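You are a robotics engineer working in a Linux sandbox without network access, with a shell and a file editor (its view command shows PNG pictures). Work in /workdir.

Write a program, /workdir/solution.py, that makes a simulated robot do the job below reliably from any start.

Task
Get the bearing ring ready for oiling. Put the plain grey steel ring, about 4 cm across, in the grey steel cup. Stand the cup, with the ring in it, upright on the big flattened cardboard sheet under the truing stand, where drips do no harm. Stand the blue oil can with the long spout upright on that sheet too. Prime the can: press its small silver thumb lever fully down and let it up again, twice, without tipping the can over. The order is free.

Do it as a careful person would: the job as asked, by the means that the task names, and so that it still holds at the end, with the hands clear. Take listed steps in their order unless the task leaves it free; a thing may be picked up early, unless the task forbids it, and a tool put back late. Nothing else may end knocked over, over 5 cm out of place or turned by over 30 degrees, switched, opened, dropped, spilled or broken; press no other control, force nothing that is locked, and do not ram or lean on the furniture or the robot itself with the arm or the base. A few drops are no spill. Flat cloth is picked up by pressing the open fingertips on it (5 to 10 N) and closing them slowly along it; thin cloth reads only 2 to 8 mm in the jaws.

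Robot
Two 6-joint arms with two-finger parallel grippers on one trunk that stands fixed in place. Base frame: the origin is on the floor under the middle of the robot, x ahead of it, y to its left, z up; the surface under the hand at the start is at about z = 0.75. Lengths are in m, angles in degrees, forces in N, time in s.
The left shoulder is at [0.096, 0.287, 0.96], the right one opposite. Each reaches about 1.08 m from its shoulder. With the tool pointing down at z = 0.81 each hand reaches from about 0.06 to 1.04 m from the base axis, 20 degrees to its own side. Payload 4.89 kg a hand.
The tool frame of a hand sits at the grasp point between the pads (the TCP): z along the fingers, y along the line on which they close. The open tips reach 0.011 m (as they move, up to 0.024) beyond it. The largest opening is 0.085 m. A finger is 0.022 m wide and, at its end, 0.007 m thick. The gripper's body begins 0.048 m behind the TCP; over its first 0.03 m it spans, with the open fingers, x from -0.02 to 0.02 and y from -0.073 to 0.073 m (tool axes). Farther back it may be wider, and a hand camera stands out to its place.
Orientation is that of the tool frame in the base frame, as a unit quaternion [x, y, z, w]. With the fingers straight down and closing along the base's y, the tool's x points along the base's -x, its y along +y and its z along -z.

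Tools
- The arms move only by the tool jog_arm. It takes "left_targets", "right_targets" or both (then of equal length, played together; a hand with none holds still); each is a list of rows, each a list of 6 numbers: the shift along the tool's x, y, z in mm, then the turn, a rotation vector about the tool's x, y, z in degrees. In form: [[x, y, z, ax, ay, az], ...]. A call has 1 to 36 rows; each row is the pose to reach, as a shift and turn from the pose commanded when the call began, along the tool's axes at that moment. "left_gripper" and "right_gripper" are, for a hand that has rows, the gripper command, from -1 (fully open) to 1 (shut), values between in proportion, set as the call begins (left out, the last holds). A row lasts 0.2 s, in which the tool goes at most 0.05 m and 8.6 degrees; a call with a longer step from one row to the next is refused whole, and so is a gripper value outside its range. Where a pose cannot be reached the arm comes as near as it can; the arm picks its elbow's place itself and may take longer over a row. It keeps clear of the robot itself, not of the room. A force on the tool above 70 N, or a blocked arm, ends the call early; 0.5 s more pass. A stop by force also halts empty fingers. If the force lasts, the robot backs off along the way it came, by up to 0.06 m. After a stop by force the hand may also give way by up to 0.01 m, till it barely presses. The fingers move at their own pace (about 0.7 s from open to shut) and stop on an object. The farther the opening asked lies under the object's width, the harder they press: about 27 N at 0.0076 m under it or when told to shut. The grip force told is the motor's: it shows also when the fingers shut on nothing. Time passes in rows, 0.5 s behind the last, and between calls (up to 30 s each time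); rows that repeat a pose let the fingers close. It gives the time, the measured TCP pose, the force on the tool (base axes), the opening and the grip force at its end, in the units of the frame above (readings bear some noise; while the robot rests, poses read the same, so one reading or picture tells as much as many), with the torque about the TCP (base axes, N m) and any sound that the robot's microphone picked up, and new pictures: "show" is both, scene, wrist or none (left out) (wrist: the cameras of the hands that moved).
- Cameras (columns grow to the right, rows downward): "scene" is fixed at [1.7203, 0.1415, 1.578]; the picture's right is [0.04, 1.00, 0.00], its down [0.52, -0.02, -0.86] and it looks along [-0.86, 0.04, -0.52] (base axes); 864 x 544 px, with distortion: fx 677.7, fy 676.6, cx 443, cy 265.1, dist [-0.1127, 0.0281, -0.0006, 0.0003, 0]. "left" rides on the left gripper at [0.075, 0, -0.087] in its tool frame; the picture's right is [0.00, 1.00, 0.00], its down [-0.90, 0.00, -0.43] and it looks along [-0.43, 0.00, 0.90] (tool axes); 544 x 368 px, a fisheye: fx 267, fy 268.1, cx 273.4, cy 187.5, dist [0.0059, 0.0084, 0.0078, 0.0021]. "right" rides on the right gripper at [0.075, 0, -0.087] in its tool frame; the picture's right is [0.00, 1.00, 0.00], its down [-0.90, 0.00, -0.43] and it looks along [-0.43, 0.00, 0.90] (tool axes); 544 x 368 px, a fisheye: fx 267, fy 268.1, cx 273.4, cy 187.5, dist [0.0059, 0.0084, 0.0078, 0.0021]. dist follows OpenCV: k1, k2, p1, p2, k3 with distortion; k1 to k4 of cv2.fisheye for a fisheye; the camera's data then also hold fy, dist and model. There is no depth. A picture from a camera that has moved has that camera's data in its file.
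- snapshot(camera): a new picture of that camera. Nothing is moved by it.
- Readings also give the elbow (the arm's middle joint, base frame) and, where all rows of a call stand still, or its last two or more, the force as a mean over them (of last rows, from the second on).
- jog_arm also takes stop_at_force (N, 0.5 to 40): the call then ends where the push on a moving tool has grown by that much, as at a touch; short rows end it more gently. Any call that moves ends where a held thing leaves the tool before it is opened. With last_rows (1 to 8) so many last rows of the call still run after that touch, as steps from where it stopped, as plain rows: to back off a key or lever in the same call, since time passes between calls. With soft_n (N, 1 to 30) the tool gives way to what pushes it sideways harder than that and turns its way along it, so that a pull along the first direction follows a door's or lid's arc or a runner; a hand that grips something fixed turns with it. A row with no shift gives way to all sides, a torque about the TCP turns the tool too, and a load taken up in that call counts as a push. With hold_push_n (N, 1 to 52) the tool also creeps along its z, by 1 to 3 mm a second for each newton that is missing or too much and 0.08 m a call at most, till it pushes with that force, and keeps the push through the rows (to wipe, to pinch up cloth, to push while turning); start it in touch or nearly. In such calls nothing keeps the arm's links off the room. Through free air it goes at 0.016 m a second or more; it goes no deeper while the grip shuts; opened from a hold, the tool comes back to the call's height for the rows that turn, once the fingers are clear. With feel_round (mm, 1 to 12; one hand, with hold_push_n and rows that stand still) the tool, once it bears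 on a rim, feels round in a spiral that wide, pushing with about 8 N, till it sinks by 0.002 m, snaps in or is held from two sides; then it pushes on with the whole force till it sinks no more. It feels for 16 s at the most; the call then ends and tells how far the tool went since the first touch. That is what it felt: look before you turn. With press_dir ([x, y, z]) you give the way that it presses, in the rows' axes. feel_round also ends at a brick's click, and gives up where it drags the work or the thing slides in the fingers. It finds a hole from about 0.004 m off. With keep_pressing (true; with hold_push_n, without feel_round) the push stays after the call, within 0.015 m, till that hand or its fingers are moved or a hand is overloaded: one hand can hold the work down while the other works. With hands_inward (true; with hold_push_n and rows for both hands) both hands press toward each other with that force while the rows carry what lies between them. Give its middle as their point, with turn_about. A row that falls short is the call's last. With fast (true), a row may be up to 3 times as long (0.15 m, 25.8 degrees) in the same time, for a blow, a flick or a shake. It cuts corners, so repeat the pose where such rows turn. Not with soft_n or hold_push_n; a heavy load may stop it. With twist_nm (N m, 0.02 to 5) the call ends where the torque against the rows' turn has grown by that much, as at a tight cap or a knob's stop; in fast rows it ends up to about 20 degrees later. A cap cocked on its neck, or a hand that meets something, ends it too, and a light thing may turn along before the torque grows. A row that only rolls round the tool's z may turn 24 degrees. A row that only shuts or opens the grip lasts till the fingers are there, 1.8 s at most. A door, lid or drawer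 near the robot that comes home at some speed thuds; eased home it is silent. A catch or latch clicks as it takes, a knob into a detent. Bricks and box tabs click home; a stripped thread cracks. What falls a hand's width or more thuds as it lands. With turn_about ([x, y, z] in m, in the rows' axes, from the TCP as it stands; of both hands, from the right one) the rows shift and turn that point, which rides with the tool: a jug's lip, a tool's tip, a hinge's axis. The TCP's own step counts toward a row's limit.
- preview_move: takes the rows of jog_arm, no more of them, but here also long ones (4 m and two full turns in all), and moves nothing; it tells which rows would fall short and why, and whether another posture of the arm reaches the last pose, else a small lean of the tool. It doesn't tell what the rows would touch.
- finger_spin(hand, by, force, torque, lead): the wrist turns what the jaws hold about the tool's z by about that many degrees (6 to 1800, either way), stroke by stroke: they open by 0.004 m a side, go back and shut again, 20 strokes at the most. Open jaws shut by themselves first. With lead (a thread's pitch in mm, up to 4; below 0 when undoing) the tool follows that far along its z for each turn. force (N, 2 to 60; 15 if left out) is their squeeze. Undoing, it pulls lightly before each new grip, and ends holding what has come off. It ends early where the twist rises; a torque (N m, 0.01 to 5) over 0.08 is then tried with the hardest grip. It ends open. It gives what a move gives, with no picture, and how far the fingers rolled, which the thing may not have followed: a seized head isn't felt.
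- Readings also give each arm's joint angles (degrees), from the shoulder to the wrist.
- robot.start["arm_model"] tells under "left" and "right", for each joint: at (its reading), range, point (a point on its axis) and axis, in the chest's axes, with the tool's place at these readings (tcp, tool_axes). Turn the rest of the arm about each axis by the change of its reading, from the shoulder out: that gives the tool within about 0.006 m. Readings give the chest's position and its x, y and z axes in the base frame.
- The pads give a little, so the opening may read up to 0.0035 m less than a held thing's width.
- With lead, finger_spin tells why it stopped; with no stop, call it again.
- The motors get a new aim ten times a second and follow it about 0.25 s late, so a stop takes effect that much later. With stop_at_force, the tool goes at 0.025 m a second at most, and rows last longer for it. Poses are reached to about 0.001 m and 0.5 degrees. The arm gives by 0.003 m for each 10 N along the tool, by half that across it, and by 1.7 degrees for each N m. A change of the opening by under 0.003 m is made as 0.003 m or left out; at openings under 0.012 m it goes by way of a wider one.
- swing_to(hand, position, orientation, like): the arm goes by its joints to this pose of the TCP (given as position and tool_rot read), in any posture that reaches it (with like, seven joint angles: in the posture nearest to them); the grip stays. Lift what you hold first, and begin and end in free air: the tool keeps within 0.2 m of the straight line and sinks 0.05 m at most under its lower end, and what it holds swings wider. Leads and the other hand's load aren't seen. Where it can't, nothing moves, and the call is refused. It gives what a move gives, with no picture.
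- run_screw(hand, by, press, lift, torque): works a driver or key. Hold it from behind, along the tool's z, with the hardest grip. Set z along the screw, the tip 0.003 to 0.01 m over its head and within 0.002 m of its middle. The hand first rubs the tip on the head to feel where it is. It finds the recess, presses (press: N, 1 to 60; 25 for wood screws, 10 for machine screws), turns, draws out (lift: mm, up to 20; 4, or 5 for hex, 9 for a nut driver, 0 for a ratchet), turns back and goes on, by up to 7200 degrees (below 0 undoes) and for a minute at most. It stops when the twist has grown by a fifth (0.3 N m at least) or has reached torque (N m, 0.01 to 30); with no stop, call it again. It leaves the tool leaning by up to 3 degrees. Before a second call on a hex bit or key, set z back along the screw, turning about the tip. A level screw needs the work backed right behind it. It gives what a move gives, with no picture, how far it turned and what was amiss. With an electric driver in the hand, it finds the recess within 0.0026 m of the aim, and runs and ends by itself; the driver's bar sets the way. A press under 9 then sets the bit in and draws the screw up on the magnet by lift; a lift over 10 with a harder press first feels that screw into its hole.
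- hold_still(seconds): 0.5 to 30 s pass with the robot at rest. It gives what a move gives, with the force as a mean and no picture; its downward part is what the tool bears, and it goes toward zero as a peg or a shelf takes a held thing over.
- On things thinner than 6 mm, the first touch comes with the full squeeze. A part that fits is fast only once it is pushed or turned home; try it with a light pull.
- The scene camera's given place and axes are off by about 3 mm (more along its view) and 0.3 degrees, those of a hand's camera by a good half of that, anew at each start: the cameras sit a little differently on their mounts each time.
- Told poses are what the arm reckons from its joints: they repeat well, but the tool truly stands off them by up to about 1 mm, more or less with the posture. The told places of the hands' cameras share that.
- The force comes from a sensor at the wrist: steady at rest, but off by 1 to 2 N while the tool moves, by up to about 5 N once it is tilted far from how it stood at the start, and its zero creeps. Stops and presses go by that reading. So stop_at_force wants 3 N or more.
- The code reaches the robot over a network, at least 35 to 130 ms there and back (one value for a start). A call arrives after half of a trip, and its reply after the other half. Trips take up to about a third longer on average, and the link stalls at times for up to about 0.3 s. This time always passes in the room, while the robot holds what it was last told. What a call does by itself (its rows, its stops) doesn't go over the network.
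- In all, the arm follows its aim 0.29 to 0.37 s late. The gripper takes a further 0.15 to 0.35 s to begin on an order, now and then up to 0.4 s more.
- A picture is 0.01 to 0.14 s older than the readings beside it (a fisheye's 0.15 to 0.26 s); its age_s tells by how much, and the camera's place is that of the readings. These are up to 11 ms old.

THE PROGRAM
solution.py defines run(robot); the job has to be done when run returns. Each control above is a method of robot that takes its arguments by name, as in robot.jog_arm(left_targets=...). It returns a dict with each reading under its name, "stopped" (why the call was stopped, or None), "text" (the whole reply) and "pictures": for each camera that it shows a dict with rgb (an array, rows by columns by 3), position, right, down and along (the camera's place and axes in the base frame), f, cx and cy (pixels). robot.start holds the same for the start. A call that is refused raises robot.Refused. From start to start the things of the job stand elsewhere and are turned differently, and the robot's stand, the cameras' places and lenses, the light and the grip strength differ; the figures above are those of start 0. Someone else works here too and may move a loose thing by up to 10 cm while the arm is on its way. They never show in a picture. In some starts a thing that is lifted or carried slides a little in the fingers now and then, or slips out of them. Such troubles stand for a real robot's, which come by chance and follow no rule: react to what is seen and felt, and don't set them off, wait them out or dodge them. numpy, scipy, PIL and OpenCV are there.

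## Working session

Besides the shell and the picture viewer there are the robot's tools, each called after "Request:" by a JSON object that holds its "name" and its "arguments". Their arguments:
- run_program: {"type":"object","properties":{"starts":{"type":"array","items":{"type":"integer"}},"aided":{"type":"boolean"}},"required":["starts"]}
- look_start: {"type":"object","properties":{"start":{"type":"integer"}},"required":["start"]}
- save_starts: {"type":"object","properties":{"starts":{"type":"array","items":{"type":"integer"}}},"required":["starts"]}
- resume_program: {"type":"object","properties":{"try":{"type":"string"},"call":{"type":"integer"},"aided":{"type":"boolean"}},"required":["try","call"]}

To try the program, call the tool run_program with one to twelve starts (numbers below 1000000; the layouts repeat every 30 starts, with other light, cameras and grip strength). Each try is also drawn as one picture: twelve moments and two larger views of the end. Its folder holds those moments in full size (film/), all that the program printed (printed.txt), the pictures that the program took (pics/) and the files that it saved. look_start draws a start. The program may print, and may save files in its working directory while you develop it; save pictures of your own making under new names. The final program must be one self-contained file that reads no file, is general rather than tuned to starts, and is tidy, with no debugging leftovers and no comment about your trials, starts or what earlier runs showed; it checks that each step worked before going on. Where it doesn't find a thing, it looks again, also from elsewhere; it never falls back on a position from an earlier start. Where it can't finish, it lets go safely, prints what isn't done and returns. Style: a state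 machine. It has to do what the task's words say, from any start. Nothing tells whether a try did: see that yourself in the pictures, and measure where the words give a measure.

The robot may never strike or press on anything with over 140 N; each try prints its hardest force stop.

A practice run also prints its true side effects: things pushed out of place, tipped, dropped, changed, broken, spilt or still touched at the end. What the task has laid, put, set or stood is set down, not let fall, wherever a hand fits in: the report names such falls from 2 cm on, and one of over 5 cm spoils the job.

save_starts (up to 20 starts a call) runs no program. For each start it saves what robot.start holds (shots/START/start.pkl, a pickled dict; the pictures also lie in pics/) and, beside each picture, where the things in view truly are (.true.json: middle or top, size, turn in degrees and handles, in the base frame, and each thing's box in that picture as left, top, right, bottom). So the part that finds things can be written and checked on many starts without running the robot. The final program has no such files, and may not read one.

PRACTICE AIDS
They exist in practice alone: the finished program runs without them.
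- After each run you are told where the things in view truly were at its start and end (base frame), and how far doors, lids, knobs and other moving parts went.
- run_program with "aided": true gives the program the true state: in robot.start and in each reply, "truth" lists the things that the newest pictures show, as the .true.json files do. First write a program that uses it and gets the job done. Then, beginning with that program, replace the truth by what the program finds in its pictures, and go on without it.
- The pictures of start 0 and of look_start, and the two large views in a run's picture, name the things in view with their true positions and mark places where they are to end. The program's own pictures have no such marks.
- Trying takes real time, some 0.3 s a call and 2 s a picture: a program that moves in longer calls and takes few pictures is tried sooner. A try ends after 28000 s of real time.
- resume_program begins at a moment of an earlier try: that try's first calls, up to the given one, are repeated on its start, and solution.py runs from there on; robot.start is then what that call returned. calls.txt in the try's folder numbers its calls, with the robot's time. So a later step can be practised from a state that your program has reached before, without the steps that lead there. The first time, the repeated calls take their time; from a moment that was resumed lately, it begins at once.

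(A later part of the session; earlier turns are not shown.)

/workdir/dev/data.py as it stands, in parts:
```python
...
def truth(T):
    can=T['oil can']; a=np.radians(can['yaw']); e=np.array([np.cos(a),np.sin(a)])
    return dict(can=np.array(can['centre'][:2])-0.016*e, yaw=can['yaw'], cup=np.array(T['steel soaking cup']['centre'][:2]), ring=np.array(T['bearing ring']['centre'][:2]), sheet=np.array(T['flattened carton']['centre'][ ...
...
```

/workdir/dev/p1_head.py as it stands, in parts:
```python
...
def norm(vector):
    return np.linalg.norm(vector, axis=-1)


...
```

```bash
cd /workdir; cat dev/p2_vision.py; cat dev/p3_ground.py
```

```text
# ---------------------------------------------------------------- seeing

@dataclass(frozen=True)
class Thing:
    """A sighting: where the thing's axis stands, how well it matched, and where the can's spout points."""
    xy: np.ndarray
    quality: float
    heading: float = 0.0


class Grid:
    """Square cells over a part of the bench; the first index runs along x, the second along y."""

    def __init__(self, low, high, cell):
        self.low, self.cell = np.asarray(low, float), cell
        axes = [np.arange(a, b, cell) for a, b in zip(low, high)]
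        self.xy = np.stack(np.meshgrid(*axes, indexing="ij"), -1)

    @classmethod
    def around(cls, xy, reach, cell):
        return cls(np.asarray(xy) - reach, np.asarray(xy) + reach, cell)

    def read(self, values, xy):
        """The values of the cells in which the points lie."""
        index = np.rint((np.asarray(xy) - self.low) / self.cell).astype(int)
        index = np.clip(index, 0, np.array(values.shape) - 1)
        return values[index[..., 0], index[..., 1]]

    def shifted(self, values, offset):
        """For each cell, the value found at the given offset from it."""
        shift = np.float32([[1, 0, -offset[1] / self.cell], [0, 1, -offset[0] / self.cell]])
        return cv2.warpAffine(values, shift, values.shape[::-1], borderValue=np.nan)

    def peaks(self, score, spacing, count):
        """The places and values of the highest local maxima."""
        top = (score == ndimage.maximum_filter(score, int(spacing / self.cell) | 1)) & (score > 0)
        order = np.argsort(-score[top])[:count]
        return list(zip(self.xy[top][order], score[top][order]))


class View:
    """A picture of a hand camera, taken with open fingers, as colour ratios that ignore the exposure."""

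    def __init__(self, picture):
        self.picture = picture
        self.eye = np.asarray(picture["position"], float)
        self.axes = np.array([picture["right"], picture["down"], picture["along"]], float)
        colour = np.log(cv2.GaussianBlur(picture["rgb"].astype(np.float32), (0, 0), 0.7) + 6.0)
        rows, columns = np.indices(colour.shape[:2])
        side, down = (columns - picture["cx"]) / picture["f"], (rows - picture["cy"]) / picture["fy"]
        clear_of_fingers = (down < 0.14) | ((np.abs(side) < 0.28) & (down < 0.56))
        colour[~(clear_of_fingers & (np.hypot(side, down) < 1.05))] = np.nan
        red, green, blue = np.moveaxis(colour, -1, 0)
        self.light, self.warm, self.yellow = green.copy(), red - blue, green - blue

    def sample(self, channel, points):
        """The channel's values where the points appear; NaN where they are out of sight."""
        x, y, z = np.moveaxis((points - self.eye) @ self.axes.T, -1, 0)
        off_axis = np.hypot(x, y) + 1e-12
        angle = np.arctan2(off_axis, z)
        scale = angle * np.polyval([*self.picture["dist"][::-1], 1.0], angle ** 2) / off_axis
        column = self.picture["cx"] + self.picture["f"] * x * scale
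        row = self.picture["cy"] + self.picture["fy"] * y * scale
        return ndimage.map_coordinates(channel, [row, column], order=1, cval=np.nan)


def fit_top_edge(view, channel, xy, shape, least_step):
    """Fit the top edge of a round upright thing inside which the channel is low.

    Where the thing's own wall lies behind the edge, the edge is not used. The quality is the share of the rest found.
    """
    height, radius, foot = shape
    normals = unit(np.arange(0.0, 360.0, 5.0))
    tolerance = max(0.001, 1.2 * norm(view.eye - above(xy, height)) / view.picture["f"])
    shrink = height / (view.eye[2] - BENCH)
    wall_showing = shrink * normals @ (view.eye[:2] - xy) + foot * (1 - shrink) - radius
    normals = normals[wall_showing < tolerance]
    terms = np.column_stack([normals, np.ones(len(normals))])
    for search in (0.014, 0.007, 0.005):
        offsets = np.linspace(-search, search, 41)
        outside, inside = (view.sample(channel, above(xy + (radius + gap + offsets[:, None]) * normals[:, None], height))
                           for gap in (1.5 * tolerance, -1.5 * tolerance))
        steps = ndimage.gaussian_filter1d(np.nan_to_num(outside - inside), 1.5, axis=1)
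        found, strong = offsets[steps.argmax(1)], steps.max(1) > least_step
        change = np.zeros(3)
        for spread in (search, search / 2, 2 * tolerance, tolerance, tolerance):
            weight = strong / (1 + ((found - terms @ change) / spread) ** 2)
            known_radius = np.diag([0.01, 0.01, 4.0])
            change = np.linalg.solve((terms.T * weight) @ terms + known_radius, (terms.T * weight) @ found)
        xy = xy + change[:2]
    on_edge = strong & (np.abs(found - terms @ change) < 1.5 * tolerance)
    return Thing(xy, float(on_edge.mean()) if abs(change[2]) < 0.002 + tolerance else 0.0)


def find_round(view, channel, area, shape, least_step):
    """Matches in the area for a round upright thing inside which the channel is low, the best first."""
    height, radius, _ = shape
    grid = Grid(area[0] - radius, area[1] + radius, 0.003)
    plan = cv2.GaussianBlur(view.sample(channel, above(grid.xy, height)), (3, 3), 0)
    steps = np.array([grid.shifted(plan, 1.25 * radius * way) - grid.shifted(plan, 0.75 * radius * way)
                      for way in unit(np.arange(0.0, 360.0, 22.5))])
    score = np.clip(np.nan_to_num(steps), -least_step, 2 * least_step).mean(0)
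    fits = [fit_top_edge(view, channel, xy, shape, least_step) for xy, _ in grid.peaks(score, radius, 6)]
    return sorted(fits, key=lambda fit: -fit.quality)


def inside_tone(view, channel, thing, height, radius):
    """The channel's typical value on a circle about the thing's axis."""
    values = view.sample(channel, above(thing.xy + radius * unit(np.arange(0.0, 360.0, 15.0)), height))
    return np.median(np.nan_to_num(values, nan=9.0))


def find_cup(view, area):
    """The cup is a disc of the right size that is greyer than what it stands on."""
    for cup in find_round(view, view.warm + 0.2 * view.light, area, (CUP_HEIGHT, CUP_RADIUS, CUP_FOOT), 0.08):
        tones = [inside_tone(view, view.warm, cup, CUP_HEIGHT, share * CUP_RADIUS) for share in (0.3, 0.8)]
        if cup.quality > 0.5 and all(-0.2 < tone < 0.35 for tone in tones):
            return cup
    return None


def find_can(view, area):
    """The can is a blue cylinder; its brass spout and its grey lever pad tell which way it faces."""
    for can in find_round(view, np.maximum(view.warm, -0.5), area, (CAN_SHOULDER, CAN_RADIUS, CAN_RADIUS), 0.2):
        if can.quality > 0.5 and inside_tone(view, view.warm, can, CAN_SHOULDER, 0.8 * CAN_RADIUS) < -0.1:
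            heading, strength = spout_heading(view, can.xy)
            if strength > 0.04:
                return replace(can, heading=heading)
    return None


def spout_heading(view, xy):
    """The heading at which a yellow ridge follows the spout's curve, and how plain the ridge is."""
    headings = np.arange(-180.0, 180.0, 0.5)
    ahead, aside = unit(headings)[:, None], unit(headings + 90.0)[:, None]
    along = np.linspace(SPOUT[0, 0], SPOUT[-1, 0], 30)
    line, height = xy + along[:, None] * ahead, np.interp(along, *SPOUT.T)
    middle, left, right = (view.sample(view.yellow, above(line + side * aside, height)) for side in (0, 0.007, -0.007))
    ridge = np.clip(np.nan_to_num(middle - np.maximum(left, right)), 0.0, 0.4).mean(1)
    ridge = ndimage.gaussian_filter1d(ridge, 2.0, mode="wrap")
    return headings[ridge.argmax()], ridge.max()


def ring_sightings(view, area, floor=0.0):
    """Places where a thin circle of the ring's size is greyer than the ground inside and outside of it."""
    fine = norm(area[1] - area[0]) < 0.5
    grid = Grid(area[0] - 2 * RING_RADIUS, area[1] + 2 * RING_RADIUS, 0.0007 if fine else 0.0015)
    plan = view.sample(view.warm - 0.3 * view.light, above(grid.xy, floor + 0.8 * RING_HEIGHT))
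    plan = cv2.GaussianBlur(plan, (0, 0), 0.001 / grid.cell)
    middle = RING_RADIUS - RING_WALL / 2
    dips = np.array([np.minimum(grid.shifted(plan, (middle - 0.007) * way), grid.shifted(plan, (middle + 0.007) * way))
                     - grid.shifted(plan, middle * way) for way in unit(np.arange(0.0, 360.0, 22.5))])
    score = np.minimum(np.nan_to_num(dips).mean(0), 2 * np.sort(np.nan_to_num(dips, nan=-1.0), 0)[3])
    return [Thing(xy, float(value)) for xy, value in grid.peaks(score, RING_RADIUS, 4)]


class Ground:
    """Where the bench and the cardboard sheet lie bare, from pictures that see the bench ahead of the robot."""

    def __init__(self, views, things):
        self.grid = Grid((0.12, -0.7), (1.1, 1.0), 0.004)
        tones = [self._tones(view) for view in views]
        bare = np.any([(yellow > -0.08) & (yellow < 0.14) & (warm > -0.14) & (warm < 0.24) & (light > -0.6)
                       for yellow, warm, light in tones], 0)
        for thing in things:
            bare |= norm(self.grid.xy - thing.xy) < 0.1
        self.room = self._depth(ndimage.binary_closing(bare, iterations=1))
        sheet = self._sheet(tones)
        self.sheet_room = self._depth(sheet)
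        self.sheet_depth = self._depth(ndimage.binary_fill_holes(sheet))
        self.middle = self.grid.xy[np.unravel_index(self.sheet_room.argmax(), sheet.shape)]
        self.has_sheet = self.sheet_room.max() > 0.075

    def _depth(self, mask):
        """Each cell's distance from the outside of the mask."""
        return ndimage.distance_transform_edt(np.pad(mask, 1))[1:-1, 1:-1] * self.grid.cell

    def _tones(self, view):
        """The view's colours on the grid, relative to those of the bench below the camera."""
        plans = [cv2.GaussianBlur(view.sample(channel, above(self.grid.xy, 0.002)), (7, 7), 1.2)
                 for channel in (view.yellow, view.warm, view.light)]
        bench = (np.abs(self.grid.xy - (0.48, view.eye[1])) < (0.07, 0.3)).all(-1)
        return [plan - np.nanmedian(plan[bench]) for plan in plans]

    def _sheet(self, tones):
        """The sheet is the widest even patch that is yellower than the bench; no view may speak against a cell."""
        seen, against = np.zeros((2, *self.grid.xy.shape[:2]), bool)
        for yellow, _, light in tones:
            depth = self._depth((yellow > 0.05) & (yellow < 0.17) & (light > -0.35))
            if depth.max() > 0.06:
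                tone = np.median(yellow[depth > 0.6 * depth.max()])
                seen |= np.isfinite(yellow)
                against |= (yellow < tone - 0.04) | (yellow > tone + 0.05) | (light < -0.45)
        labels, _ = ndimage.label(seen & ~against)
        widest = labels.flat[self._depth(labels > 0).argmax()]
        return (labels == widest) & (labels > 0)

    def on_sheet(self, xy, radius):
        return self.grid.read(self.sheet_depth, xy) >= radius

    def level(self, xy):
        """The height of the ground at a place."""
        return SHEET_THICKNESS if self.on_sheet(xy, self.grid.cell) else 0.0
```

```bash
cd /workdir; cat dev/base.py; cat dev/e5.py; head -c 6000 runs/008_start0/printed.txt
```

```text
import math, pickle
import numpy as np, cv2
from scipy.spatial.transform import Rotation as Rot

def tool_axes(yaw, pitch=0.0, roll=0.0):
    """yaw: heading that the camera looks to; pitch: fingers swung toward that heading."""
    base = np.diag([-1.0, 1.0, -1.0])
    return (Rot.from_euler('z', yaw, degrees=True) * Rot.from_euler('y', -pitch, degrees=True)).as_matrix() @ base @ Rot.from_euler('z', roll, degrees=True).as_matrix()

class Rig:
    def __init__(self, robot):
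        self.robot = robot; self.last = robot.start; self.n = 0; self.log = []
    def pose(self, h):
        return np.array(self.last[h+'_position']), Rot.from_quat(self.last[h+'_tool_rot']).as_matrix()
    def rows(self, h, p, R, step=0.04, turn=8.0):
        p0, R0 = self.pose(h)
        d = R0.T @ (np.array(p) - p0); rv = Rot.from_matrix(R0.T @ R).as_rotvec(degrees=True)
        n = max(1, math.ceil(np.linalg.norm(d)/step), math.ceil(np.linalg.norm(rv)/turn))
        return [[*(d*1000*k/n), *(rv*k/n)] for k in range(1, n+1)]
    def move(self, h, p, R=None, grip=None, step=0.04, turn=8.0, hold=1, **kw):
        if R is None: R = self.pose(h)[1]
        for _ in range(4):
            rows = self.rows(h, p, R, step, turn)
            more = len(rows) > 36-hold
            rows = rows[:36-hold]; rows += [rows[-1]]*hold
            a = {h+'_targets': [[float(v) for v in r] for r in rows]}
            if grip is not None: a[h+'_gripper'] = grip
            self.last = self.robot.jog_arm(**a, **kw)
            if not more or self.last['stopped']: break
        e = self.pose(h)[0]-p
        if self.last['stopped'] or np.linalg.norm(e) > 0.003: print('move', h, np.round(p,3), 'err', np.round(e,4), self.last['stopped'])
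        return self.last
    def grip(self, h, g, n=5, **kw):
        self.last = self.robot.jog_arm(**{h+'_targets': [[0]*6]*n, h+'_gripper': g}, **kw)
        return self.last
    def snap(self, cam, name=None):
        r = self.robot.snapshot(camera=cam)
        pic = r['pictures'][cam]
        self.log.append(dict(name=name, cam=cam, pic=pic, truth=r.get('truth'), read={k:v for k,v in self.last.items() if k not in('pictures','truth','arm_model')}))
        self.snapr = r
        return pic
    def save(self, f='log.pkl'):
        pickle.dump(self.log, open(f,'wb'))

def cam_to_tcp(cam_p, R):
    return np.array(cam_p) - R @ np.array([0.075, 0, -0.087])
def thing(truth, name):
    if isinstance(truth, dict): truth = truth['things']
    for t in truth:
        if t['name'] == name: return t
def run(robot):
    g = Rig(robot); T = {t['name']:t for t in robot.start['truth']}
    def w(h):
        r = robot.hold_still(seconds=1.0); g.last = r; return np.round(r[h+'_mean force'],2), r[h+'_width'], r[h+'_position']
    g.move('left', [0.36,0.29,1.42], tool_axes(0), hold=2); g.snap('left')
    h='right'
    g.move(h, [0.45,0.0,0.97], tool_axes(0), hold=2)
    shown=set()
    for yaw in (0,):
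      for x in (0.2,0.24,0.28,0.34,0.42):
        line=''
        for y in np.arange(-0.45,0.51,0.05):
            rows = g.rows(h,[x,y,0.97],tool_axes(yaw),step=10,turn=400)+g.rows(h,[x,y,0.775],tool_axes(yaw),step=10,turn=400)
            r = robot.preview_move(right_targets=[[float(v) for v in q] for q in rows]); t=r['text']
            key=''.join(c for c in t if c.isalpha())[:150]
            if key not in shown and len(shown)<6: shown.add(key); print(x,round(y,2),{k:v for k,v in r.items() if k!='truth'})
            line+= 'X' if 'short' in t and 'by' in t else '.'
        print(x,line)
    g.move(h, [0.36,-0.29,1.42], tool_axes(0), hold=2)
    h='left'; ring=np.array(T['bearing ring']['centre'][:2]); cup=np.array(T['steel soaking cup']['centre'][:2])
    R=tool_axes(60)
    g.move(h,[*ring,0.97],R); g.move(h,[*ring,0.79],R,grip=1-2*55/85,hold=3)
    g.move(h,[*ring,0.76],R,stop_at_force=4,step=0.003); z=g.pose(h)[0][2]
    g.move(h,[*ring,z+0.0045],R,hold=2); print('before',w(h)); g.grip(h,1,5); print('ring',w(h))
    g.move(h,[*ring,0.85],R); print('lifted',w(h)); g.move(h,[*cup,0.85],R,step=0.02,hold=2); g.snap(h)
    g.move(h,[*cup,0.775],R,stop_at_force=3,step=0.003); print('rim',w(h)); g.snap(h)
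    p=g.pose(h)[0]; g.move(h,p+[0,0,0.0015],R); g.grip(h,1-2*42/85,5); print(w(h)); g.snap(h)
    g.move(h,[*cup,0.88],R); g.grip(h,-1,5); g.snap(h); g.move(h,[*cup,0.97],R,hold=2); g.snap(h)
    R=Rot.from_euler('x',-7,degrees=True).as_matrix()@tool_axes(0); print(R[:,2])
    p=np.array([cup[0],cup[1]+0.046,0.806])
    g.move(h,p+[0,0,0.08],R,grip=1-2*36/85,hold=3); g.move(h,p,R,stop_at_force=4,step=0.005); print('before',w(h))
    g.grip(h,1,6); print('cup',w(h)); g.snap(h); print(thing(g.snapr['truth'],'steel soaking cup'))
    g.move(h,p+[0,0,0.02],R,step=0.01); print('lifted',w(h)); g.snap(h); print(thing(g.snapr['truth'],'steel soaking cup'),thing(g.snapr['truth'],'bearing ring'))
    p=np.array([0.73,0.37,0.826]); g.move(h,p,R,step=0.02); print(w(h))
    g.move(h,p-[0,0,0.03],R,stop_at_force=4,step=0.003); print('down',w(h)); g.grip(h,1-2*30/85,5)
    g.move(h,p+[0,0,0.06],R); g.move(h,[0.73,0.325,0.95],tool_axes(0),grip=-1,hold=4); g.snap(h); print(thing(g.snapr['truth'],'steel soaking cup'))
    can=T['oil can']; e=np.array([math.cos(math.radians(can['yaw'])), math.sin(math.radians(can['yaw']))]); ax=np.array(can['centre'][:2])-0.015*e
    R=tool_axes(can['yaw'])
    g.move(h,[0.73,0.325,0.97]); g.move(h,[*ax,0.97],R); g.move(h,[*ax,0.91],R,grip=1-2*60/85); g.move(h,[*ax,0.861],R,stop_at_force=4,step=0.005); print('before',w(h))
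    g.grip(h,1,6); print('can',w(h)); g.move(h,[*ax,0.881],R,step=0.01); print('lifted',w(h)); g.snap(h); print(thing(g.snapr['truth'],'oil can'))
    g.move(h,[0.73,0.16,0.881],tool_axes(0),step=0.02); g.move(h,[0.73,0.16,0.85],tool_axes(0),step=0.003,stop_at_force=4); print('down',w(h))
    g.grip(h,-1,6); g.move(h,[0.73,0.16,0.96],tool_axes(0),hold=2); g.snap(h); print(thing(g.snapr['truth'],'oil can'))
    g.save()
0.2 -0.45 {'stopped': None, 'text': "right hand would fall short: row 1, 2 (row 1: the arm would meet the robot's body; short by 0.081 m and 0.0 degrees; no clear posture reaches the last pose from here; it does with the tool turned by [0.0, 15.0, 0.0] degrees about the base axes)", 'right hand would fall short': "row 1, 2 (row 1: the arm would meet the robot's body; short by 0.081 m and 0.0 degrees; no clear posture reaches the last pose from here; it does with the tool turned by [0.0, 15.0, 0.0] degrees about the base axes)", 'pictures': {}}
0.2 -0.25 {'stopped': None, 'text': "right hand would fall short: row 2 (row 2: the arm would meet the robot's body; short by 0.12 m and 0.0 degrees; another posture of the arm reaches the last pose)", 'right hand would fall short': "row 2 (row 2: the arm would meet the robot's body; short by 0.12 m and 0.0 degrees; another posture of the arm reaches the last pose)", 'pictures': {}}
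0.2 -0.15 {'stopped': None, 'text': 'every row is in reach', 'every row is in reach': '', 'pictures': {}}
0.2 0.2 {'stopped': None, 'text': 'right hand would fall short: row 2 (row 2: the arm would meet the other arm; short by 0.098 m and 0.0 degrees; another posture of the arm reaches the last pose)', 'right hand would fall short': 'row 2 (row 2: the arm would meet the other arm; short by 0.098 m and 0.0 degrees; another posture of the arm reaches the last pose)', 'pictures': {}}
0.2 0.3 {'stopped': None, 'text': 'right hand would fall short: row 1, 2 (row 1: the arm would meet the other arm; short by 0.009 m and 0.0 degrees; no clear posture reaches the last pose from here; it does with the tool turned by [-11.0, 11.0, 0.0] degrees about the base axes)', 'right hand would fall short': 'row 1, 2 (row 1: the arm would meet the other arm; short by 0.009 m and 0.0 degrees; no clear posture reaches the last pose from here; it does with the tool turned by [-11.0, 11.0, 0.0] degrees about the base axes)', 'pictures': {}}
0.2 0.5 {'stopped': None, 'text': 'right hand would fall short: row 1, 2 (row 1: joint 3 at its end (1 is at the shoulder); short by 0.052 m and 0.0 degrees; no clear posture reaches the last pose from here; it does with the tool turned by [21.0, 21.0, 0.0] degrees about the base axes)', 'right hand would fall short': 'row 1, 2 (row 1: joint 3 at its end (1 is at the shoulder); short by 0.052 m and 0.0 degrees; no clear posture reaches the last pose from here; it does with the tool turned by [21.0, 21.0, 0.0] degrees about the base axes)', 'pictures': {}}
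0.2 XXXXXX.......XXXXXXX
0.24 XXXXX.........XX.X.X
0.28 XXXX..............XX
0.34 ..................XX
0.42 .................XXX
move left [0.369 0.136 0.76 ] err [ 0.001  -0.0001  0.0099] stopped in row 10 (left hand): the force on the tool changed by as much as was asked; the commanded pose now lies on the row's line, as far along as the tool got
before (array([0.22, 0.03, 0.14]), 0.0551, [0.3689, 0.136, 0.774])
ring (array([0.14, 0.08, 0.32]), 0.0324, [0.3689, 0.1359, 0.774])
lifted (array([-0.03, -0.25, -0.55]), 0.0324, [0.3683, 0.1365, 0.8502])
move left [0.506 0.212 0.775] err [ 0.0004 -0.0001  0.0142] stopped in row 23 (left hand): the force on the tool changed by as much as was asked; the commanded pose now lies on the row's line, as far along as the tool got
rim (array([-0.07, -0.11,  0.36]), 0.0324, [0.5065, 0.212, 0.7892])
(array([ 0.21, -0.1 ,  0.02]), 0.0418, [0.5064, 0.212, 0.7908])
[ 0.         -0.12186934 -0.99254615]
before (array([-0.01,  0.26,  0.21]), 0.0367, [0.5058, 0.2583, 0.806])
cup (array([-0.11,  0.33,  0.77]), 0.0058, [0.5058, 0.2584, 0.8062])
{'name': 'steel soaking cup', 'centre': [0.505, 0.214, 0.78], 'size': [0.096, 0.094, 0.06], 'yaw': 116.0, 'tilt': 0, 'foot_top_z': [0.75, 0.811]}
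lifted (array([ 0.31,  0.1 , -0.99]), 0.0058, [0.5056, 0.2574, 0.826])
{'name': 'steel soaking cup', 'centre': [0.506, 0.213, 0.799], 'size': [0.096, 0.094, 0.06], 'yaw': 117.0, 'tilt': 1, 'foot_top_z': [0.768, 0.831]} {'name': 'bearing ring', 'centre': [0.507, 0.213, 0.777], 'size': [0.035, 0.035, 0.007], 'yaw': -53.0, 'tilt': 1, 'foot_top_z': [0.773, 0.781]}
(array([ 0.28, -0.16, -0.99]), 0.005, [0.7304, 0.3707, 0.8252])
move left [0.73  0.37  0.796] err [ 0.0004 -0.0006  0.0154] stopped in row 7 (left hand): the force on the tool changed by as much as was asked; the commanded pose now lies on the row's line, as far along as the tool got
down (array([ 0.05, -0.15,  0.29]), 0.005, [0.7306, 0.3694, 0.8118])
{'name': 'steel soaking cup', 'centre': [0.73, 0.325, 0.784], 'size': [0.096, 0.094, 0.06], 'yaw': 120.0, 'tilt': 0, 'foot_top_z': [0.754, 0.814]}
before (array([-0.09,  0.06,  0.41]), 0.0605, [0.4552, 0.0288, 0.8609])
can (array([-0.35, -1.05,  0.78]), 0.0338, [0.4551, 0.0286, 0.861])
lifted (array([ 0.05,  0.02, -3.33]), 0.0338, [0.4559, 0.0289, 0.8811])
{'name': 'oil can', 'centre': [0.47, 0.023, 0.857], 'size': [0.197, 0.078, 0.174], 'yaw': -25.0, 'tilt': 1, 'foot_top_z': [0.77, 0.945]}
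move left [0.73 0.16 0.85] err [-0.0001 -0.0001  0.0151] stopped in row 8 (left hand): the force on the tool changed by as much as was asked; the commanded pose now lies on the row's line, as far along as the tool got
down (array([-0.18,  0.2 , -2.38]), 0.0338, [0.73, 0.1599, 0.8651])
{'name': 'oil can', 'centre': [0.745, 0.16, 0.841], 'size': [0.197, 0.078, 0.174], 'yaw': 0.0, 'tilt': 0, 'foot_top_z': [0.754, 0.928]}
```

View /workdir/start0/pics/000_scene.png

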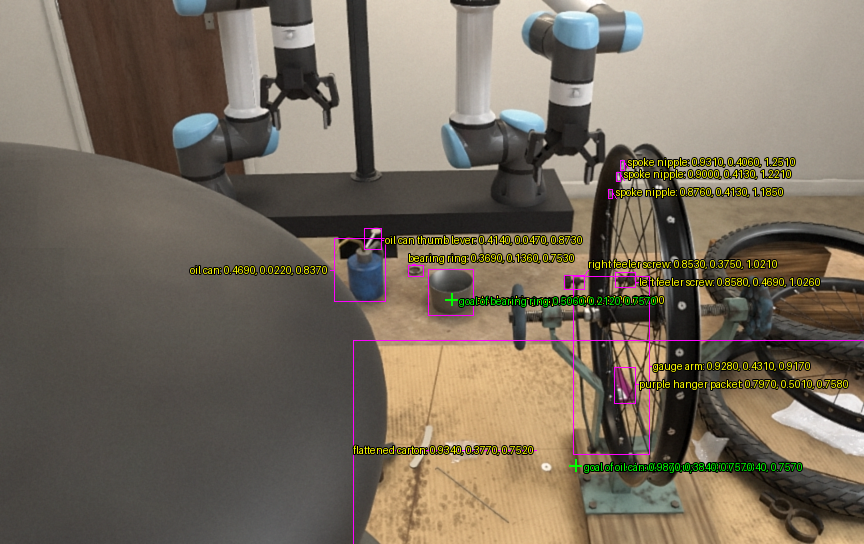

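```bash
cd /workdir; cat dev/sheet.py dev/data.py dev/cam.py dev/t1.py dev/t2.py dev/v5.py; python -c "
import pickle, numpy as np, cv2
L=pickle.load(open('runs/008_start0/log.pkl','rb'))
ims=[l['pic']['rgb'] for l in L]
print(len(ims))
while len(ims)%3: ims.append(np.zeros_like(ims[0]))
im=np.vstack([np.hstack(ims[i:i+3]) for i in range(0,len(ims),3)])
cv2.imwrite('view/a.png',im[...,::-1])
"
```

```text
import sys,cv2,numpy as np
def sheet(files,out,cols,scale=1.0,labels=None):
    ims=[]
    for i,f in enumerate(files):
        im=cv2.imread(f) if isinstance(f,str) else f
        im=cv2.resize(im,None,fx=scale,fy=scale,interpolation=cv2.INTER_AREA if scale<1 else cv2.INTER_CUBIC)
        if labels: cv2.putText(im,str(labels[i]),(4,18),0,0.6,(0,255,255),2)
        ims.append(im)
    h=max(i.shape[0] for i in ims); w=max(i.shape[1] for i in ims)
    rows=(len(ims)+cols-1)//cols
    S=np.zeros((rows*h,cols*w,3),np.uint8)
    for i,im in enumerate(ims): S[i//cols*h:i//cols*h+im.shape[0],i%cols*w:i%cols*w+im.shape[1]]=im
    cv2.imwrite(out,S)
import pickle, glob, numpy as np
def truth(T):
    can=T['oil can']; a=np.radians(can['yaw']); e=np.array([np.cos(a),np.sin(a)])
    return dict(can=np.array(can['centre'][:2])-0.016*e, yaw=can['yaw'], cup=np.array(T['steel soaking cup']['centre'][:2]), ring=np.array(T['bearing ring']['centre'][:2]), sheet=np.array(T['flattened carton']['centre'][:2]))
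def runs():
    for s in range(30,42):
        L=pickle.load(open(f'/workdir/runs/007_start{s}/log.pkl','rb'))
        yield s,L,truth(L[0]['T'])
import numpy as np, cv2, pickle
def project(pic, P):
    P = np.asarray(P, float)
    d = P - np.asarray(pic['position'])
    x, y, z = d @ np.asarray(pic['right']), d @ np.asarray(pic['down']), d @ np.asarray(pic['along'])
    k = pic['dist']
    if pic['model'] == 'fisheye':
        r = np.hypot(x, y) + 1e-12; t = np.arctan2(r, z); t2 = t*t
        s = t*(1 + t2*(k[0] + t2*(k[1] + t2*(k[2] + t2*k[3]))))/r
        u, v = x*s, y*s
    else:
        z = np.maximum(z, 1e-6); x, y = x/z, y/z; r2 = np.minimum(x*x + y*y, 1.5)
        s = 1 + r2*(k[0] + r2*(k[1] + r2*k[4]))
        u = x*s + 2*k[2]*x*y + k[3]*(r2 + 2*x*x); v = y*s + k[2]*(r2 + 2*y*y) + 2*k[3]*x*y
    return np.stack([pic['cx'] + pic['f']*u, pic['cy'] + pic['fy']*v], -1)
def rectify(pic, o, a, b, ar, br, res):
    A, B = np.meshgrid(np.arange(ar[0], ar[1], res*np.sign(ar[1]-ar[0])), np.arange(br[0], br[1], res*np.sign(br[1]-br[0])))
    uv = project(pic, np.asarray(o) + A[..., None]*np.asarray(a) + B[..., None]*np.asarray(b)).astype(np.float32)
    return cv2.remap(np.ascontiguousarray(pic['rgb'][..., ::-1]), uv[..., 0], uv[..., 1], cv2.INTER_CUBIC)
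def grid(im, ar, br, res, step=0.01):
    im = im.copy(); ov = im.copy()
    for v in np.arange(np.ceil(min(ar)/step)*step, max(ar), step):
        x = int(round(abs(v-ar[0])/res)); cv2.line(ov, (x, 0), (x, im.shape[0]), (0, 255, 0), 1)
        if round(v/step) % 2 == 0: cv2.putText(im, '%d' % round(v*1000), (x-10, 12), 0, 0.4, (255, 255, 255), 1)
    for v in np.arange(np.ceil(min(br)/step)*step, max(br), step):
        y = int(round(abs(v-br[0])/res)); cv2.line(ov, (0, y), (im.shape[1], y), (0, 255, 0), 1)
        if round(v/step) % 2 == 0: cv2.putText(im, '%d' % round(v*1000), (0, y+4), 0, 0.4, (255, 255, 255), 1)
    return cv2.addWeighted(im, 0.8, ov, 0.2, 0)
import time
exec(open('p1_head.py').read()+open('p2_vision.py').read())
from data import *
A=np.array([[0.18,-0.45],[0.75,0.75]])
for s,L,T in runs():
    out=[];t=time.time()
    for l in L:
        v=View(l['pic']); n=l['name']
        for k in ('can','cup','ring'):
            if n not in('near',) and not n.startswith(k): continue
            area=A if n=='near' else np.array([T[k]-0.12,T[k]+0.12])
            if k=='ring':
                r=ring_sightings(v,area); g=[x for x in r if norm(x.xy-T[k])<0.01]; b=[x for x in r if norm(x.xy-T[k])>=0.01]
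                out.append((k,'%s %.2f/%.2f'%(np.round((g[0].xy-T[k])*1e3).astype(int) if g else '-',g[0].quality if g else 0,b[0].quality if b else 0)))
            else:
                r=(find_can if k=='can' else find_cup)(v,area)
                out.append((k,'None' if r is None else '%s q%.2f'%(np.round((r.xy-T[k])*1e3).astype(int),r.quality)+(' %.1f'%wrap(r.heading-T['yaw']) if k=='can' else '')))
    for k in ('can','cup','ring'): print(s,k,' | '.join(o[1] for o in out if o[0]==k))
print(time.time()-t)
exec(open('p1_head.py').read()+open('p2_vision.py').read())
from data import *
A=np.array([[0.18,-0.45],[0.9,0.75]])
for k in ('can','cup'):
  for s,L,T in runs():
    out=[]
    for l in L:
        v=View(l['pic']); n=l['name']
        if n not in('near',) and not n.startswith(k): continue
        r=(find_can if k=='can' else find_cup)(v,A)
        if r is None: out.append('None'); continue
        e=(r.xy-T[k])*1e3
        if k=='can': e=np.array([e@unit(T['yaw']),e@unit(T['yaw']+90)])
        o='%4.1f %4.1f q%.2f'%(*e,r.quality)
        if k=='can': o+=' %4.1f s%.2f'%(wrap(r.heading-T['yaw']),spout_heading(v,r.xy)[1])
        else:
            f=[x.quality for x in find_round(v, v.warm + 0.2 * v.light, A, (CUP_HEIGHT, CUP_RADIUS, CUP_FOOT), 0.08) if norm(x.xy-T[k])>0.02]
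            o+=' /%.2f t%.2f'%(max(f+[0]),inside_tone(v,v.warm,r,CUP_HEIGHT,0.8*CUP_RADIUS))
        out.append(o)
    print(s,k,' | '.join(out))
exec(open('p1_head.py').read()+open('p2_vision.py').read()+open('p3_ground.py').read())
from data import *; from sheet import *; from cam import rectify
ims=[]
for s,L,T in runs():
    V=[View(l['pic']) for l in L[:4]]
    g=Ground(V,[Thing(T[k],1) for k in ('can','cup','ring')])
    im=rectify(L[0]['pic'],[0,0,0.75],[0,1,0],[1,0,0],(-0.7,1.0),(0.12,1.1),0.004)
    im2=rectify(L[3]['pic'],[0,0,0.75],[0,1,0],[1,0,0],(-0.7,1.0),(0.12,1.1),0.004)
    im=np.where(im.sum(-1,keepdims=True)<30,im2,im)[:g.room.shape[0],:g.room.shape[1]].copy()
    im[g.room==0]//=3
    im[(g.sheet_room>0)&(g.sheet_room<0.005)]=(0,255,0)
    im[(g.sheet_room>0.075)]=(255,0,0)
    ims.append(im[::-1,::-1].copy())
    near=[g.grid.xy[...,0][(g.sheet_room>0)&(np.abs(g.grid.xy[...,1]-T['sheet'][1]-d)<0.003)].min()-T['sheet'][0] for d in (-0.25,-0.15,-0.05,0.05)]
    print(s,np.round(g.middle-T['sheet'],3),g.sheet_room.max().round(3),np.round(near,3))
sheet(ims,'../view/a.png',4,1.1)
11
```

View /workdir/view/a.png

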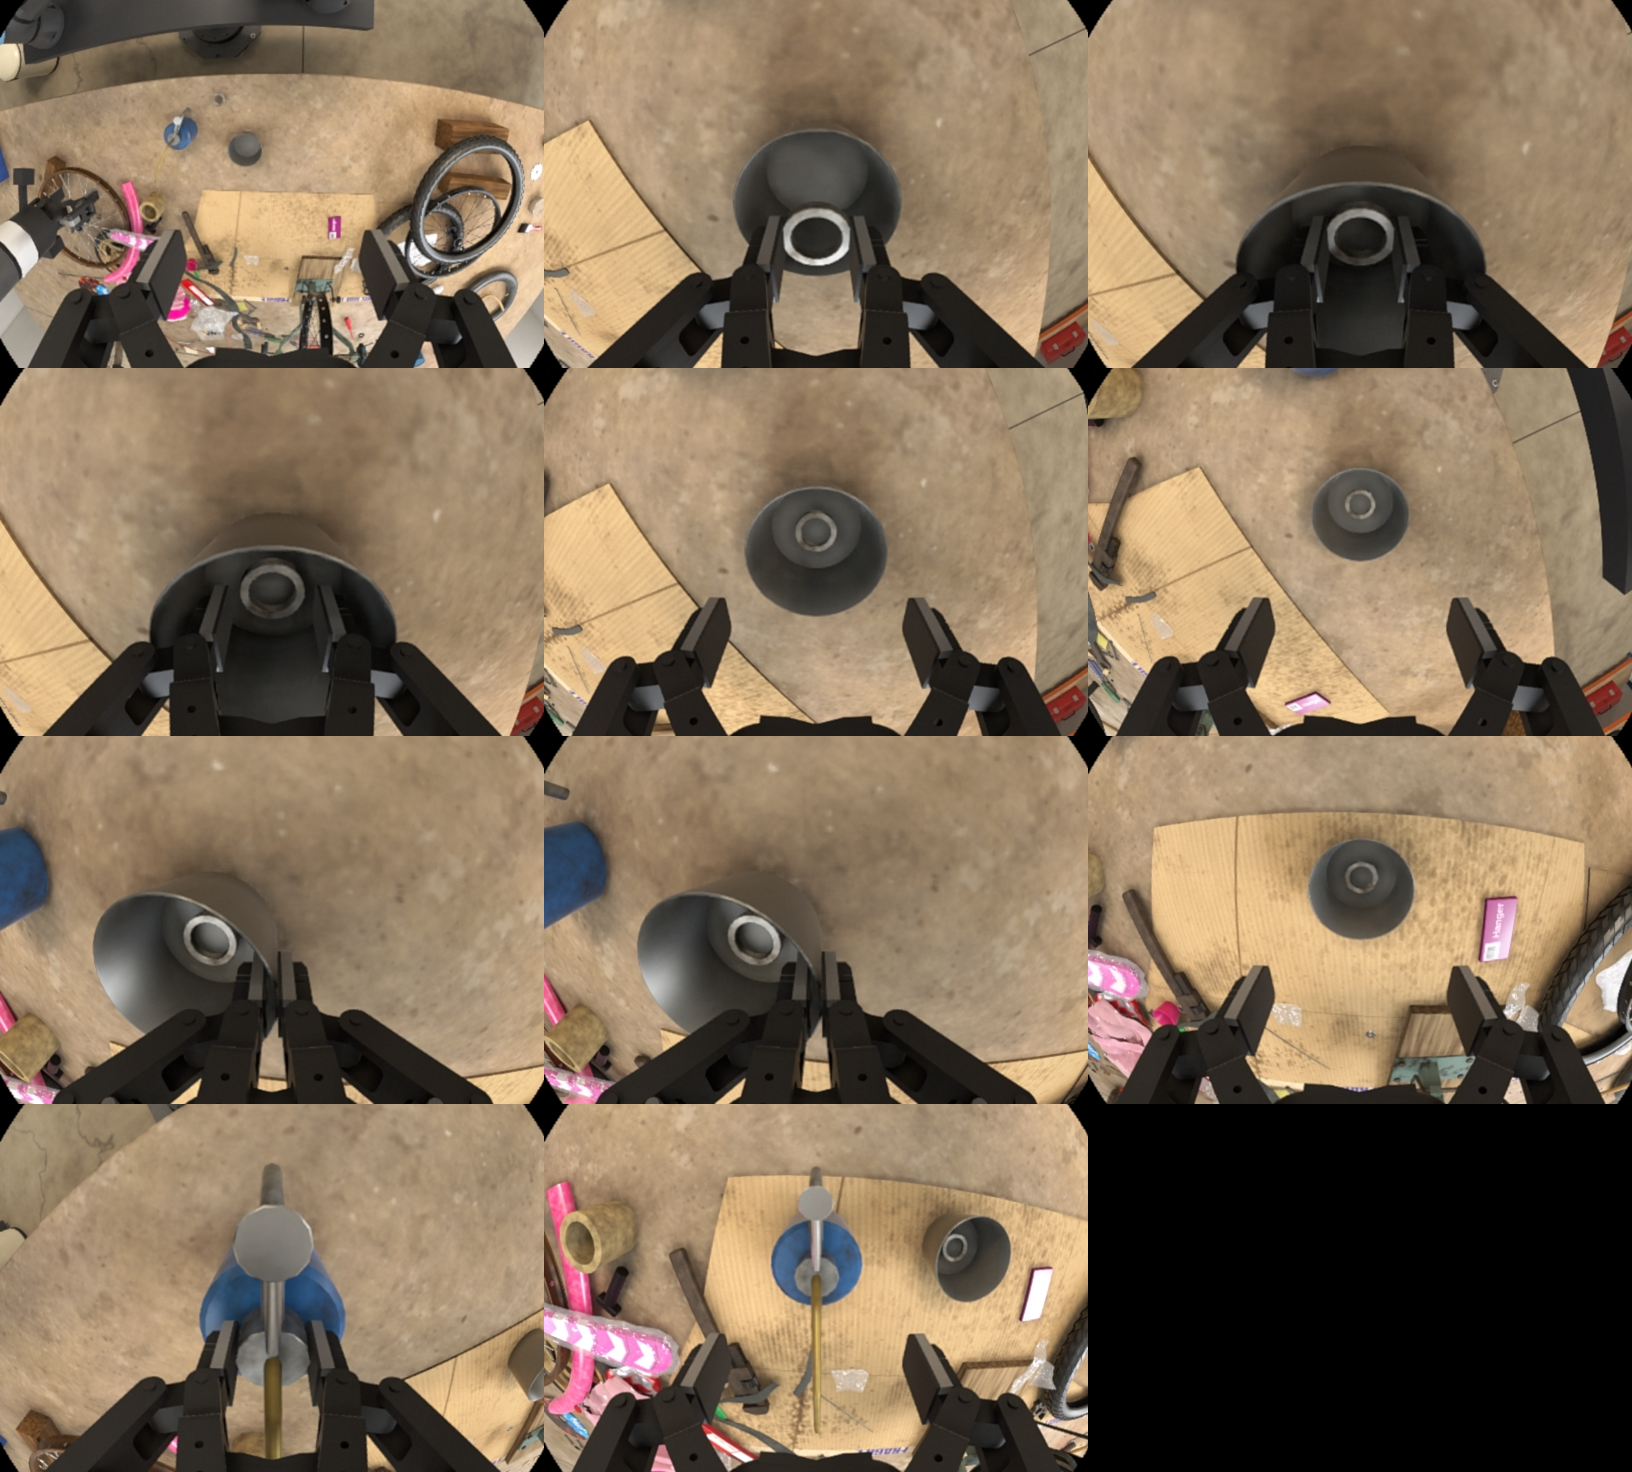

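```bash
cd /workdir/dev; cat > reach.py <<'E'
import json,glob,numpy as np,pickle
from data import truth
def D(arm,p,z):
    B=np.array([0.06,0.42*(1 if arm=='L' else -1)]); d=np.linalg.norm(p-B); r=np.sqrt(max(d*d-0.133**2,0))
    return r,np.hypot(r-0.1,z+0.242-0.96)
for s in range(30):
    T={}
    for f in glob.glob(f'../shots/{s}/pics/*.true.json'):
        j=json.load(open(f)); j=j['things'] if isinstance(j,dict) else j
        for t in j: T[t['name']]=t
    try: t=truth(T)
    except KeyError as e: print(s,'missing',e); continue
    st=pickle.load(open(f'../shots/{s}/start.pkl','rb'))
    c=t['sheet']; gc=c+(-0.195,-0.19); gu=c+(-0.2,-0.03)
    o='%2d sh %.2f %.2f'%(s,*c)
    for k,p in (('can',t['can']),('ring',t['ring']),('cup',t['cup']),('Gc',gc),('Gu',gu)):
        f=''
        for a in 'LR':
            r,d=D(a,p,0.97); f+= a if r>0.24 and d<0.8 else ('n' if r<=0.24 else '-')
        o+=' | %s %.2f %5.2f %s'%(k,*p,f)
    print(o,int(t['yaw']),np.round(st['left_position'],2),np.round(st['right_position'],2))
E
python reach.py; python - <<'E'
import pickle
st=pickle.load(open('/workdir/shots/0/start.pkl','rb'))
print(st['arm_model']['left'])
print([k for k in st])
E
```

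```text
 0 sh 0.93 0.38 | can 0.45  0.03 LR | ring 0.37  0.14 LR | cup 0.51  0.21 LR | Gc 0.74  0.19 L- | Gu 0.73  0.35 L- -25 [0.57 0.42 1.07] [ 0.47 -0.07  1.15]
 1 sh 0.83 0.13 | can 0.35 -0.27 LR | ring 0.37  0.24 LR | cup 0.39 -0.07 LR | Gc 0.64 -0.06 LR | Gu 0.63  0.10 LR -172 [0.56 0.23 1.06] [ 0.51 -0.23  1.13]
 2 sh 0.83 0.23 | can 0.27 -0.23 LR | ring 0.42 -0.02 LR | cup 0.30  0.11 LR | Gc 0.64  0.04 LR | Gu 0.63  0.20 LR -122 [0.63 0.33 1.14] [ 0.59 -0.2   1.14]
 3 sh 0.83 0.23 | can 0.32  0.01 LR | ring 0.44  0.27 LR | cup 0.33  0.18 LR | Gc 0.64  0.04 LR | Gu 0.63  0.20 LR -93 [0.54 0.39 1.13] [ 0.47 -0.03  1.1 ]
 4 sh 0.88 0.38 | can 0.36  0.09 LR | ring 0.47  0.47 L- | cup 0.32  0.30 LR | Gc 0.69  0.19 L- | Gu 0.68  0.35 L- 121 [0.33 0.45 1.16] [0.47 0.01 1.15]
 5 sh 1.03 0.23 | can 0.46 -0.23 LR | ring 0.43  0.09 LR | cup 0.57  0.28 LR | Gc 0.84  0.04 L- | Gu 0.83  0.20 L- -34 [0.5  0.26 1.1 ] [ 0.63 -0.21  1.11]
 6 sh 0.83 0.23 | can 0.34 -0.10 LR | ring 0.28  0.20 LR | cup 0.41  0.23 LR | Gc 0.64  0.04 LR | Gu 0.63  0.20 LR -137 [0.56 0.49 1.1 ] [ 0.55 -0.1   1.09]
 7 sh 0.98 0.38 | can 0.42 -0.03 LR | ring 0.37  0.42 L- | cup 0.40  0.22 LR | Gc 0.79  0.19 L- | Gu 0.78  0.35 L- -33 [0.41 0.47 1.12] [0.56 0.01 1.07]
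 8 sh 0.83 0.23 | can 0.34 -0.02 LR | ring 0.44  0.33 LR | cup 0.29  0.20 LR | Gc 0.64  0.04 LR | Gu 0.63  0.20 LR -107 [0.44 0.41 1.09] [ 0.47 -0.01  1.16]
 9 sh 0.83 0.53 | can 0.45  0.23 LR | ring 0.45  0.61 L- | cup 0.30  0.19 LR | Gc 0.64  0.34 L- | Gu 0.63  0.50 L- -102 [0.29 0.77 1.13] [0.47 0.03 1.11]
10 sh 0.93 0.28 | can 0.51 -0.04 LR | ring 0.37  0.43 L- | cup 0.39  0.10 LR | Gc 0.74  0.09 LR | Gu 0.73  0.25 L- -2 [0.62 0.51 1.12] [ 0.47 -0.09  1.14]
11 sh 0.93 0.23 | can 0.54 -0.15 LR | ring 0.36  0.37 LR | cup 0.38  0.02 LR | Gc 0.74  0.04 LR | Gu 0.73  0.20 L- 72 [0.62 0.4  1.1 ] [ 0.59 -0.22  1.06]
12 sh 0.83 0.23 | can 0.38 -0.14 LR | ring 0.25  0.28 nR | cup 0.41  0.19 LR | Gc 0.64  0.04 LR | Gu 0.63  0.20 LR 84 [0.51 0.42 1.09] [ 0.54 -0.15  1.08]
13 sh 0.83 0.33 | can 0.35 -0.04 LR | ring 0.44  0.04 LR | cup 0.30  0.13 LR | Gc 0.64  0.14 LR | Gu 0.63  0.30 L- -8 [0.58 0.36 1.17] [ 0.56 -0.03  1.07]
14 sh 0.83 0.23 | can 0.37 -0.21 LR | ring 0.26  0.11 LR | cup 0.39  0.04 LR | Gc 0.64  0.04 LR | Gu 0.63  0.20 LR 75 [0.52 0.21 1.15] [ 0.53 -0.19  1.09]
15 sh 0.93 0.28 | can 0.37 -0.23 LR | ring 0.49  0.33 LR | cup 0.52  0.16 LR | Gc 0.74  0.09 LR | Gu 0.73  0.25 L- 109 [0.49 0.27 1.16] [ 0.57 -0.17  1.12]
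16 sh 0.88 0.33 | can 0.42 -0.12 LR | ring 0.37  0.34 LR | cup 0.47  0.13 LR | Gc 0.69  0.14 LR | Gu 0.68  0.30 L- 107 [0.61 0.46 1.07] [ 0.56 -0.08  1.09]
17 sh 0.93 0.13 | can 0.48 -0.23 LR | ring 0.54  0.19 LR | cup 0.42  0.12 LR | Gc 0.74 -0.06 LR | Gu 0.73  0.10 LR 83 [0.49 0.28 1.17] [ 0.59 -0.25  1.12]
18 sh 0.98 0.33 | can 0.44 -0.04 LR | ring 0.60  0.34 L- | cup 0.42  0.27 LR | Gc 0.79  0.14 L- | Gu 0.78  0.30 L- 39 [0.51 0.5  1.13] [ 0.56 -0.02  1.07]
19 sh 0.83 0.23 | can 0.42 -0.19 LR | ring 0.42  0.37 LR | cup 0.40  0.07 LR | Gc 0.64  0.04 LR | Gu 0.63  0.20 LR 117 [0.6  0.37 1.09] [ 0.47 -0.08  1.17]
20 sh 0.88 0.38 | can 0.44  0.10 LR | ring 0.32  0.30 LR | cup 0.46  0.36 L- | Gc 0.69  0.19 L- | Gu 0.68  0.35 L- -98 [0.47 0.58 1.16] [0.47 0.01 1.12]
21 sh 0.88 0.18 | can 0.38 -0.00 LR | ring 0.28  0.01 LR | cup 0.44 -0.17 LR | Gc 0.69 -0.01 LR | Gu 0.68  0.15 LR 90 [0.54 0.17 1.1 ] [ 0.52 -0.2   1.12]
22 sh 0.83 0.23 | can 0.29 -0.21 LR | ring 0.29  0.27 LR | cup 0.44  0.28 LR | Gc 0.64  0.04 LR | Gu 0.63  0.20 LR -93 [0.59 0.41 1.1 ] [ 0.47 -0.09  1.17]
23 sh 0.88 0.18 | can 0.37 -0.24 LR | ring 0.44  0.03 LR | cup 0.33 -0.09 LR | Gc 0.69 -0.01 LR | Gu 0.68  0.15 LR -4 [0.58 0.15 1.09] [ 0.63 -0.39  1.09]
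24 sh 0.83 0.33 | can 0.29 -0.00 LR | ring 0.42  0.17 LR | cup 0.24  0.18 LR | Gc 0.64  0.14 LR | Gu 0.63  0.30 L- 13 [0.53 0.57 1.1 ] [ 0.47 -0.03  1.15]
25 sh 0.88 0.33 | can 0.35 -0.16 LR | ring 0.50  0.52 L- | cup 0.46  0.14 LR | Gc 0.69  0.14 LR | Gu 0.68  0.30 L- -168 [0.57 0.43 1.1 ] [ 0.47 -0.07  1.16]
26 sh 0.93 0.23 | can 0.55 -0.19 LR | ring 0.46  0.23 LR | cup 0.44  0.12 LR | Gc 0.74  0.04 LR | Gu 0.73  0.20 L- 129 [0.64 0.34 1.1 ] [ 0.54 -0.14  1.15]
27 sh 0.83 0.13 | can 0.40 -0.25 LR | ring 0.31  0.00 LR | cup 0.29 -0.18 LR | Gc 0.64 -0.06 LR | Gu 0.63  0.10 LR -90 [0.54 0.14 1.12] [ 0.52 -0.38  1.09]
28 sh 0.88 0.08 | can 0.39 -0.26 LR | ring 0.38  0.22 LR | cup 0.41  0.04 LR | Gc 0.69 -0.11 LR | Gu 0.68  0.05 LR -84 [0.51 0.22 1.13] [ 0.65 -0.3   1.08]
29 sh 1.03 0.23 | can 0.48 -0.25 LR | ring 0.51 -0.02 LR | cup 0.59  0.10 LR | Gc 0.84  0.04 L- | Gu 0.83  0.20 L- -64 [0.63 0.27 1.08] [ 0.52 -0.22  1.14]
{'at': [-15.15, 0.44, 0.0, 100.36, 100.8, 90.0, -15.14], 'range': [[-170.0, 170.0], [-95.0, 112.0], [0.0, 0.0], [2.0, 164.0], [-66.0, 273.0], [-170.0, 170.0], [-175.0, 175.0]], 'point': [[0.06, 0.42, 0.0], [0.0961, 0.2868, 0.0], [0.0961, 0.2868, 0.0], [0.065, 0.4141, 0.425], [0.4367, 0.5147, 0.3515], [0.4699, 0.3921, 0.3515], [0.5664, 0.4183, 0.2515]], 'axis': [[0.0, 0.0, -1.0], [-0.2613, 0.9652, 0.0], [0.0, 0.0, 0.0], [-0.2613, 0.9652, 0.0], [0.2613, -0.9652, 0.0], [0.9652, 0.2613, -0.0001], [0.0001, 0.0, 1.0]], 'slides': [False, False, False, False, False, False, False], 'tcp': [0.5664, 0.4183, 0.1095], 'tool_axes': [[-1.0, -0.0002, 0.0001], [-0.0002, 1.0, 0.0], [-0.0001, 0.0, -1.0]]}
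['stopped', 'text', 't', 'left_position', 'left_tool_rot', 'left_wrist_force', 'left_ft_torque', 'left_width', 'left_grasp_force', 'left_joint angles', 'left_elbow', 'right_position', 'right_tool_rot', 'right_wrist_force', 'right_ft_torque', 'right_width', 'right_grasp_force', 'right_joint angles', 'right_elbow', 'chest position', 'chest axes', 'pictures', 'arm_model']
```

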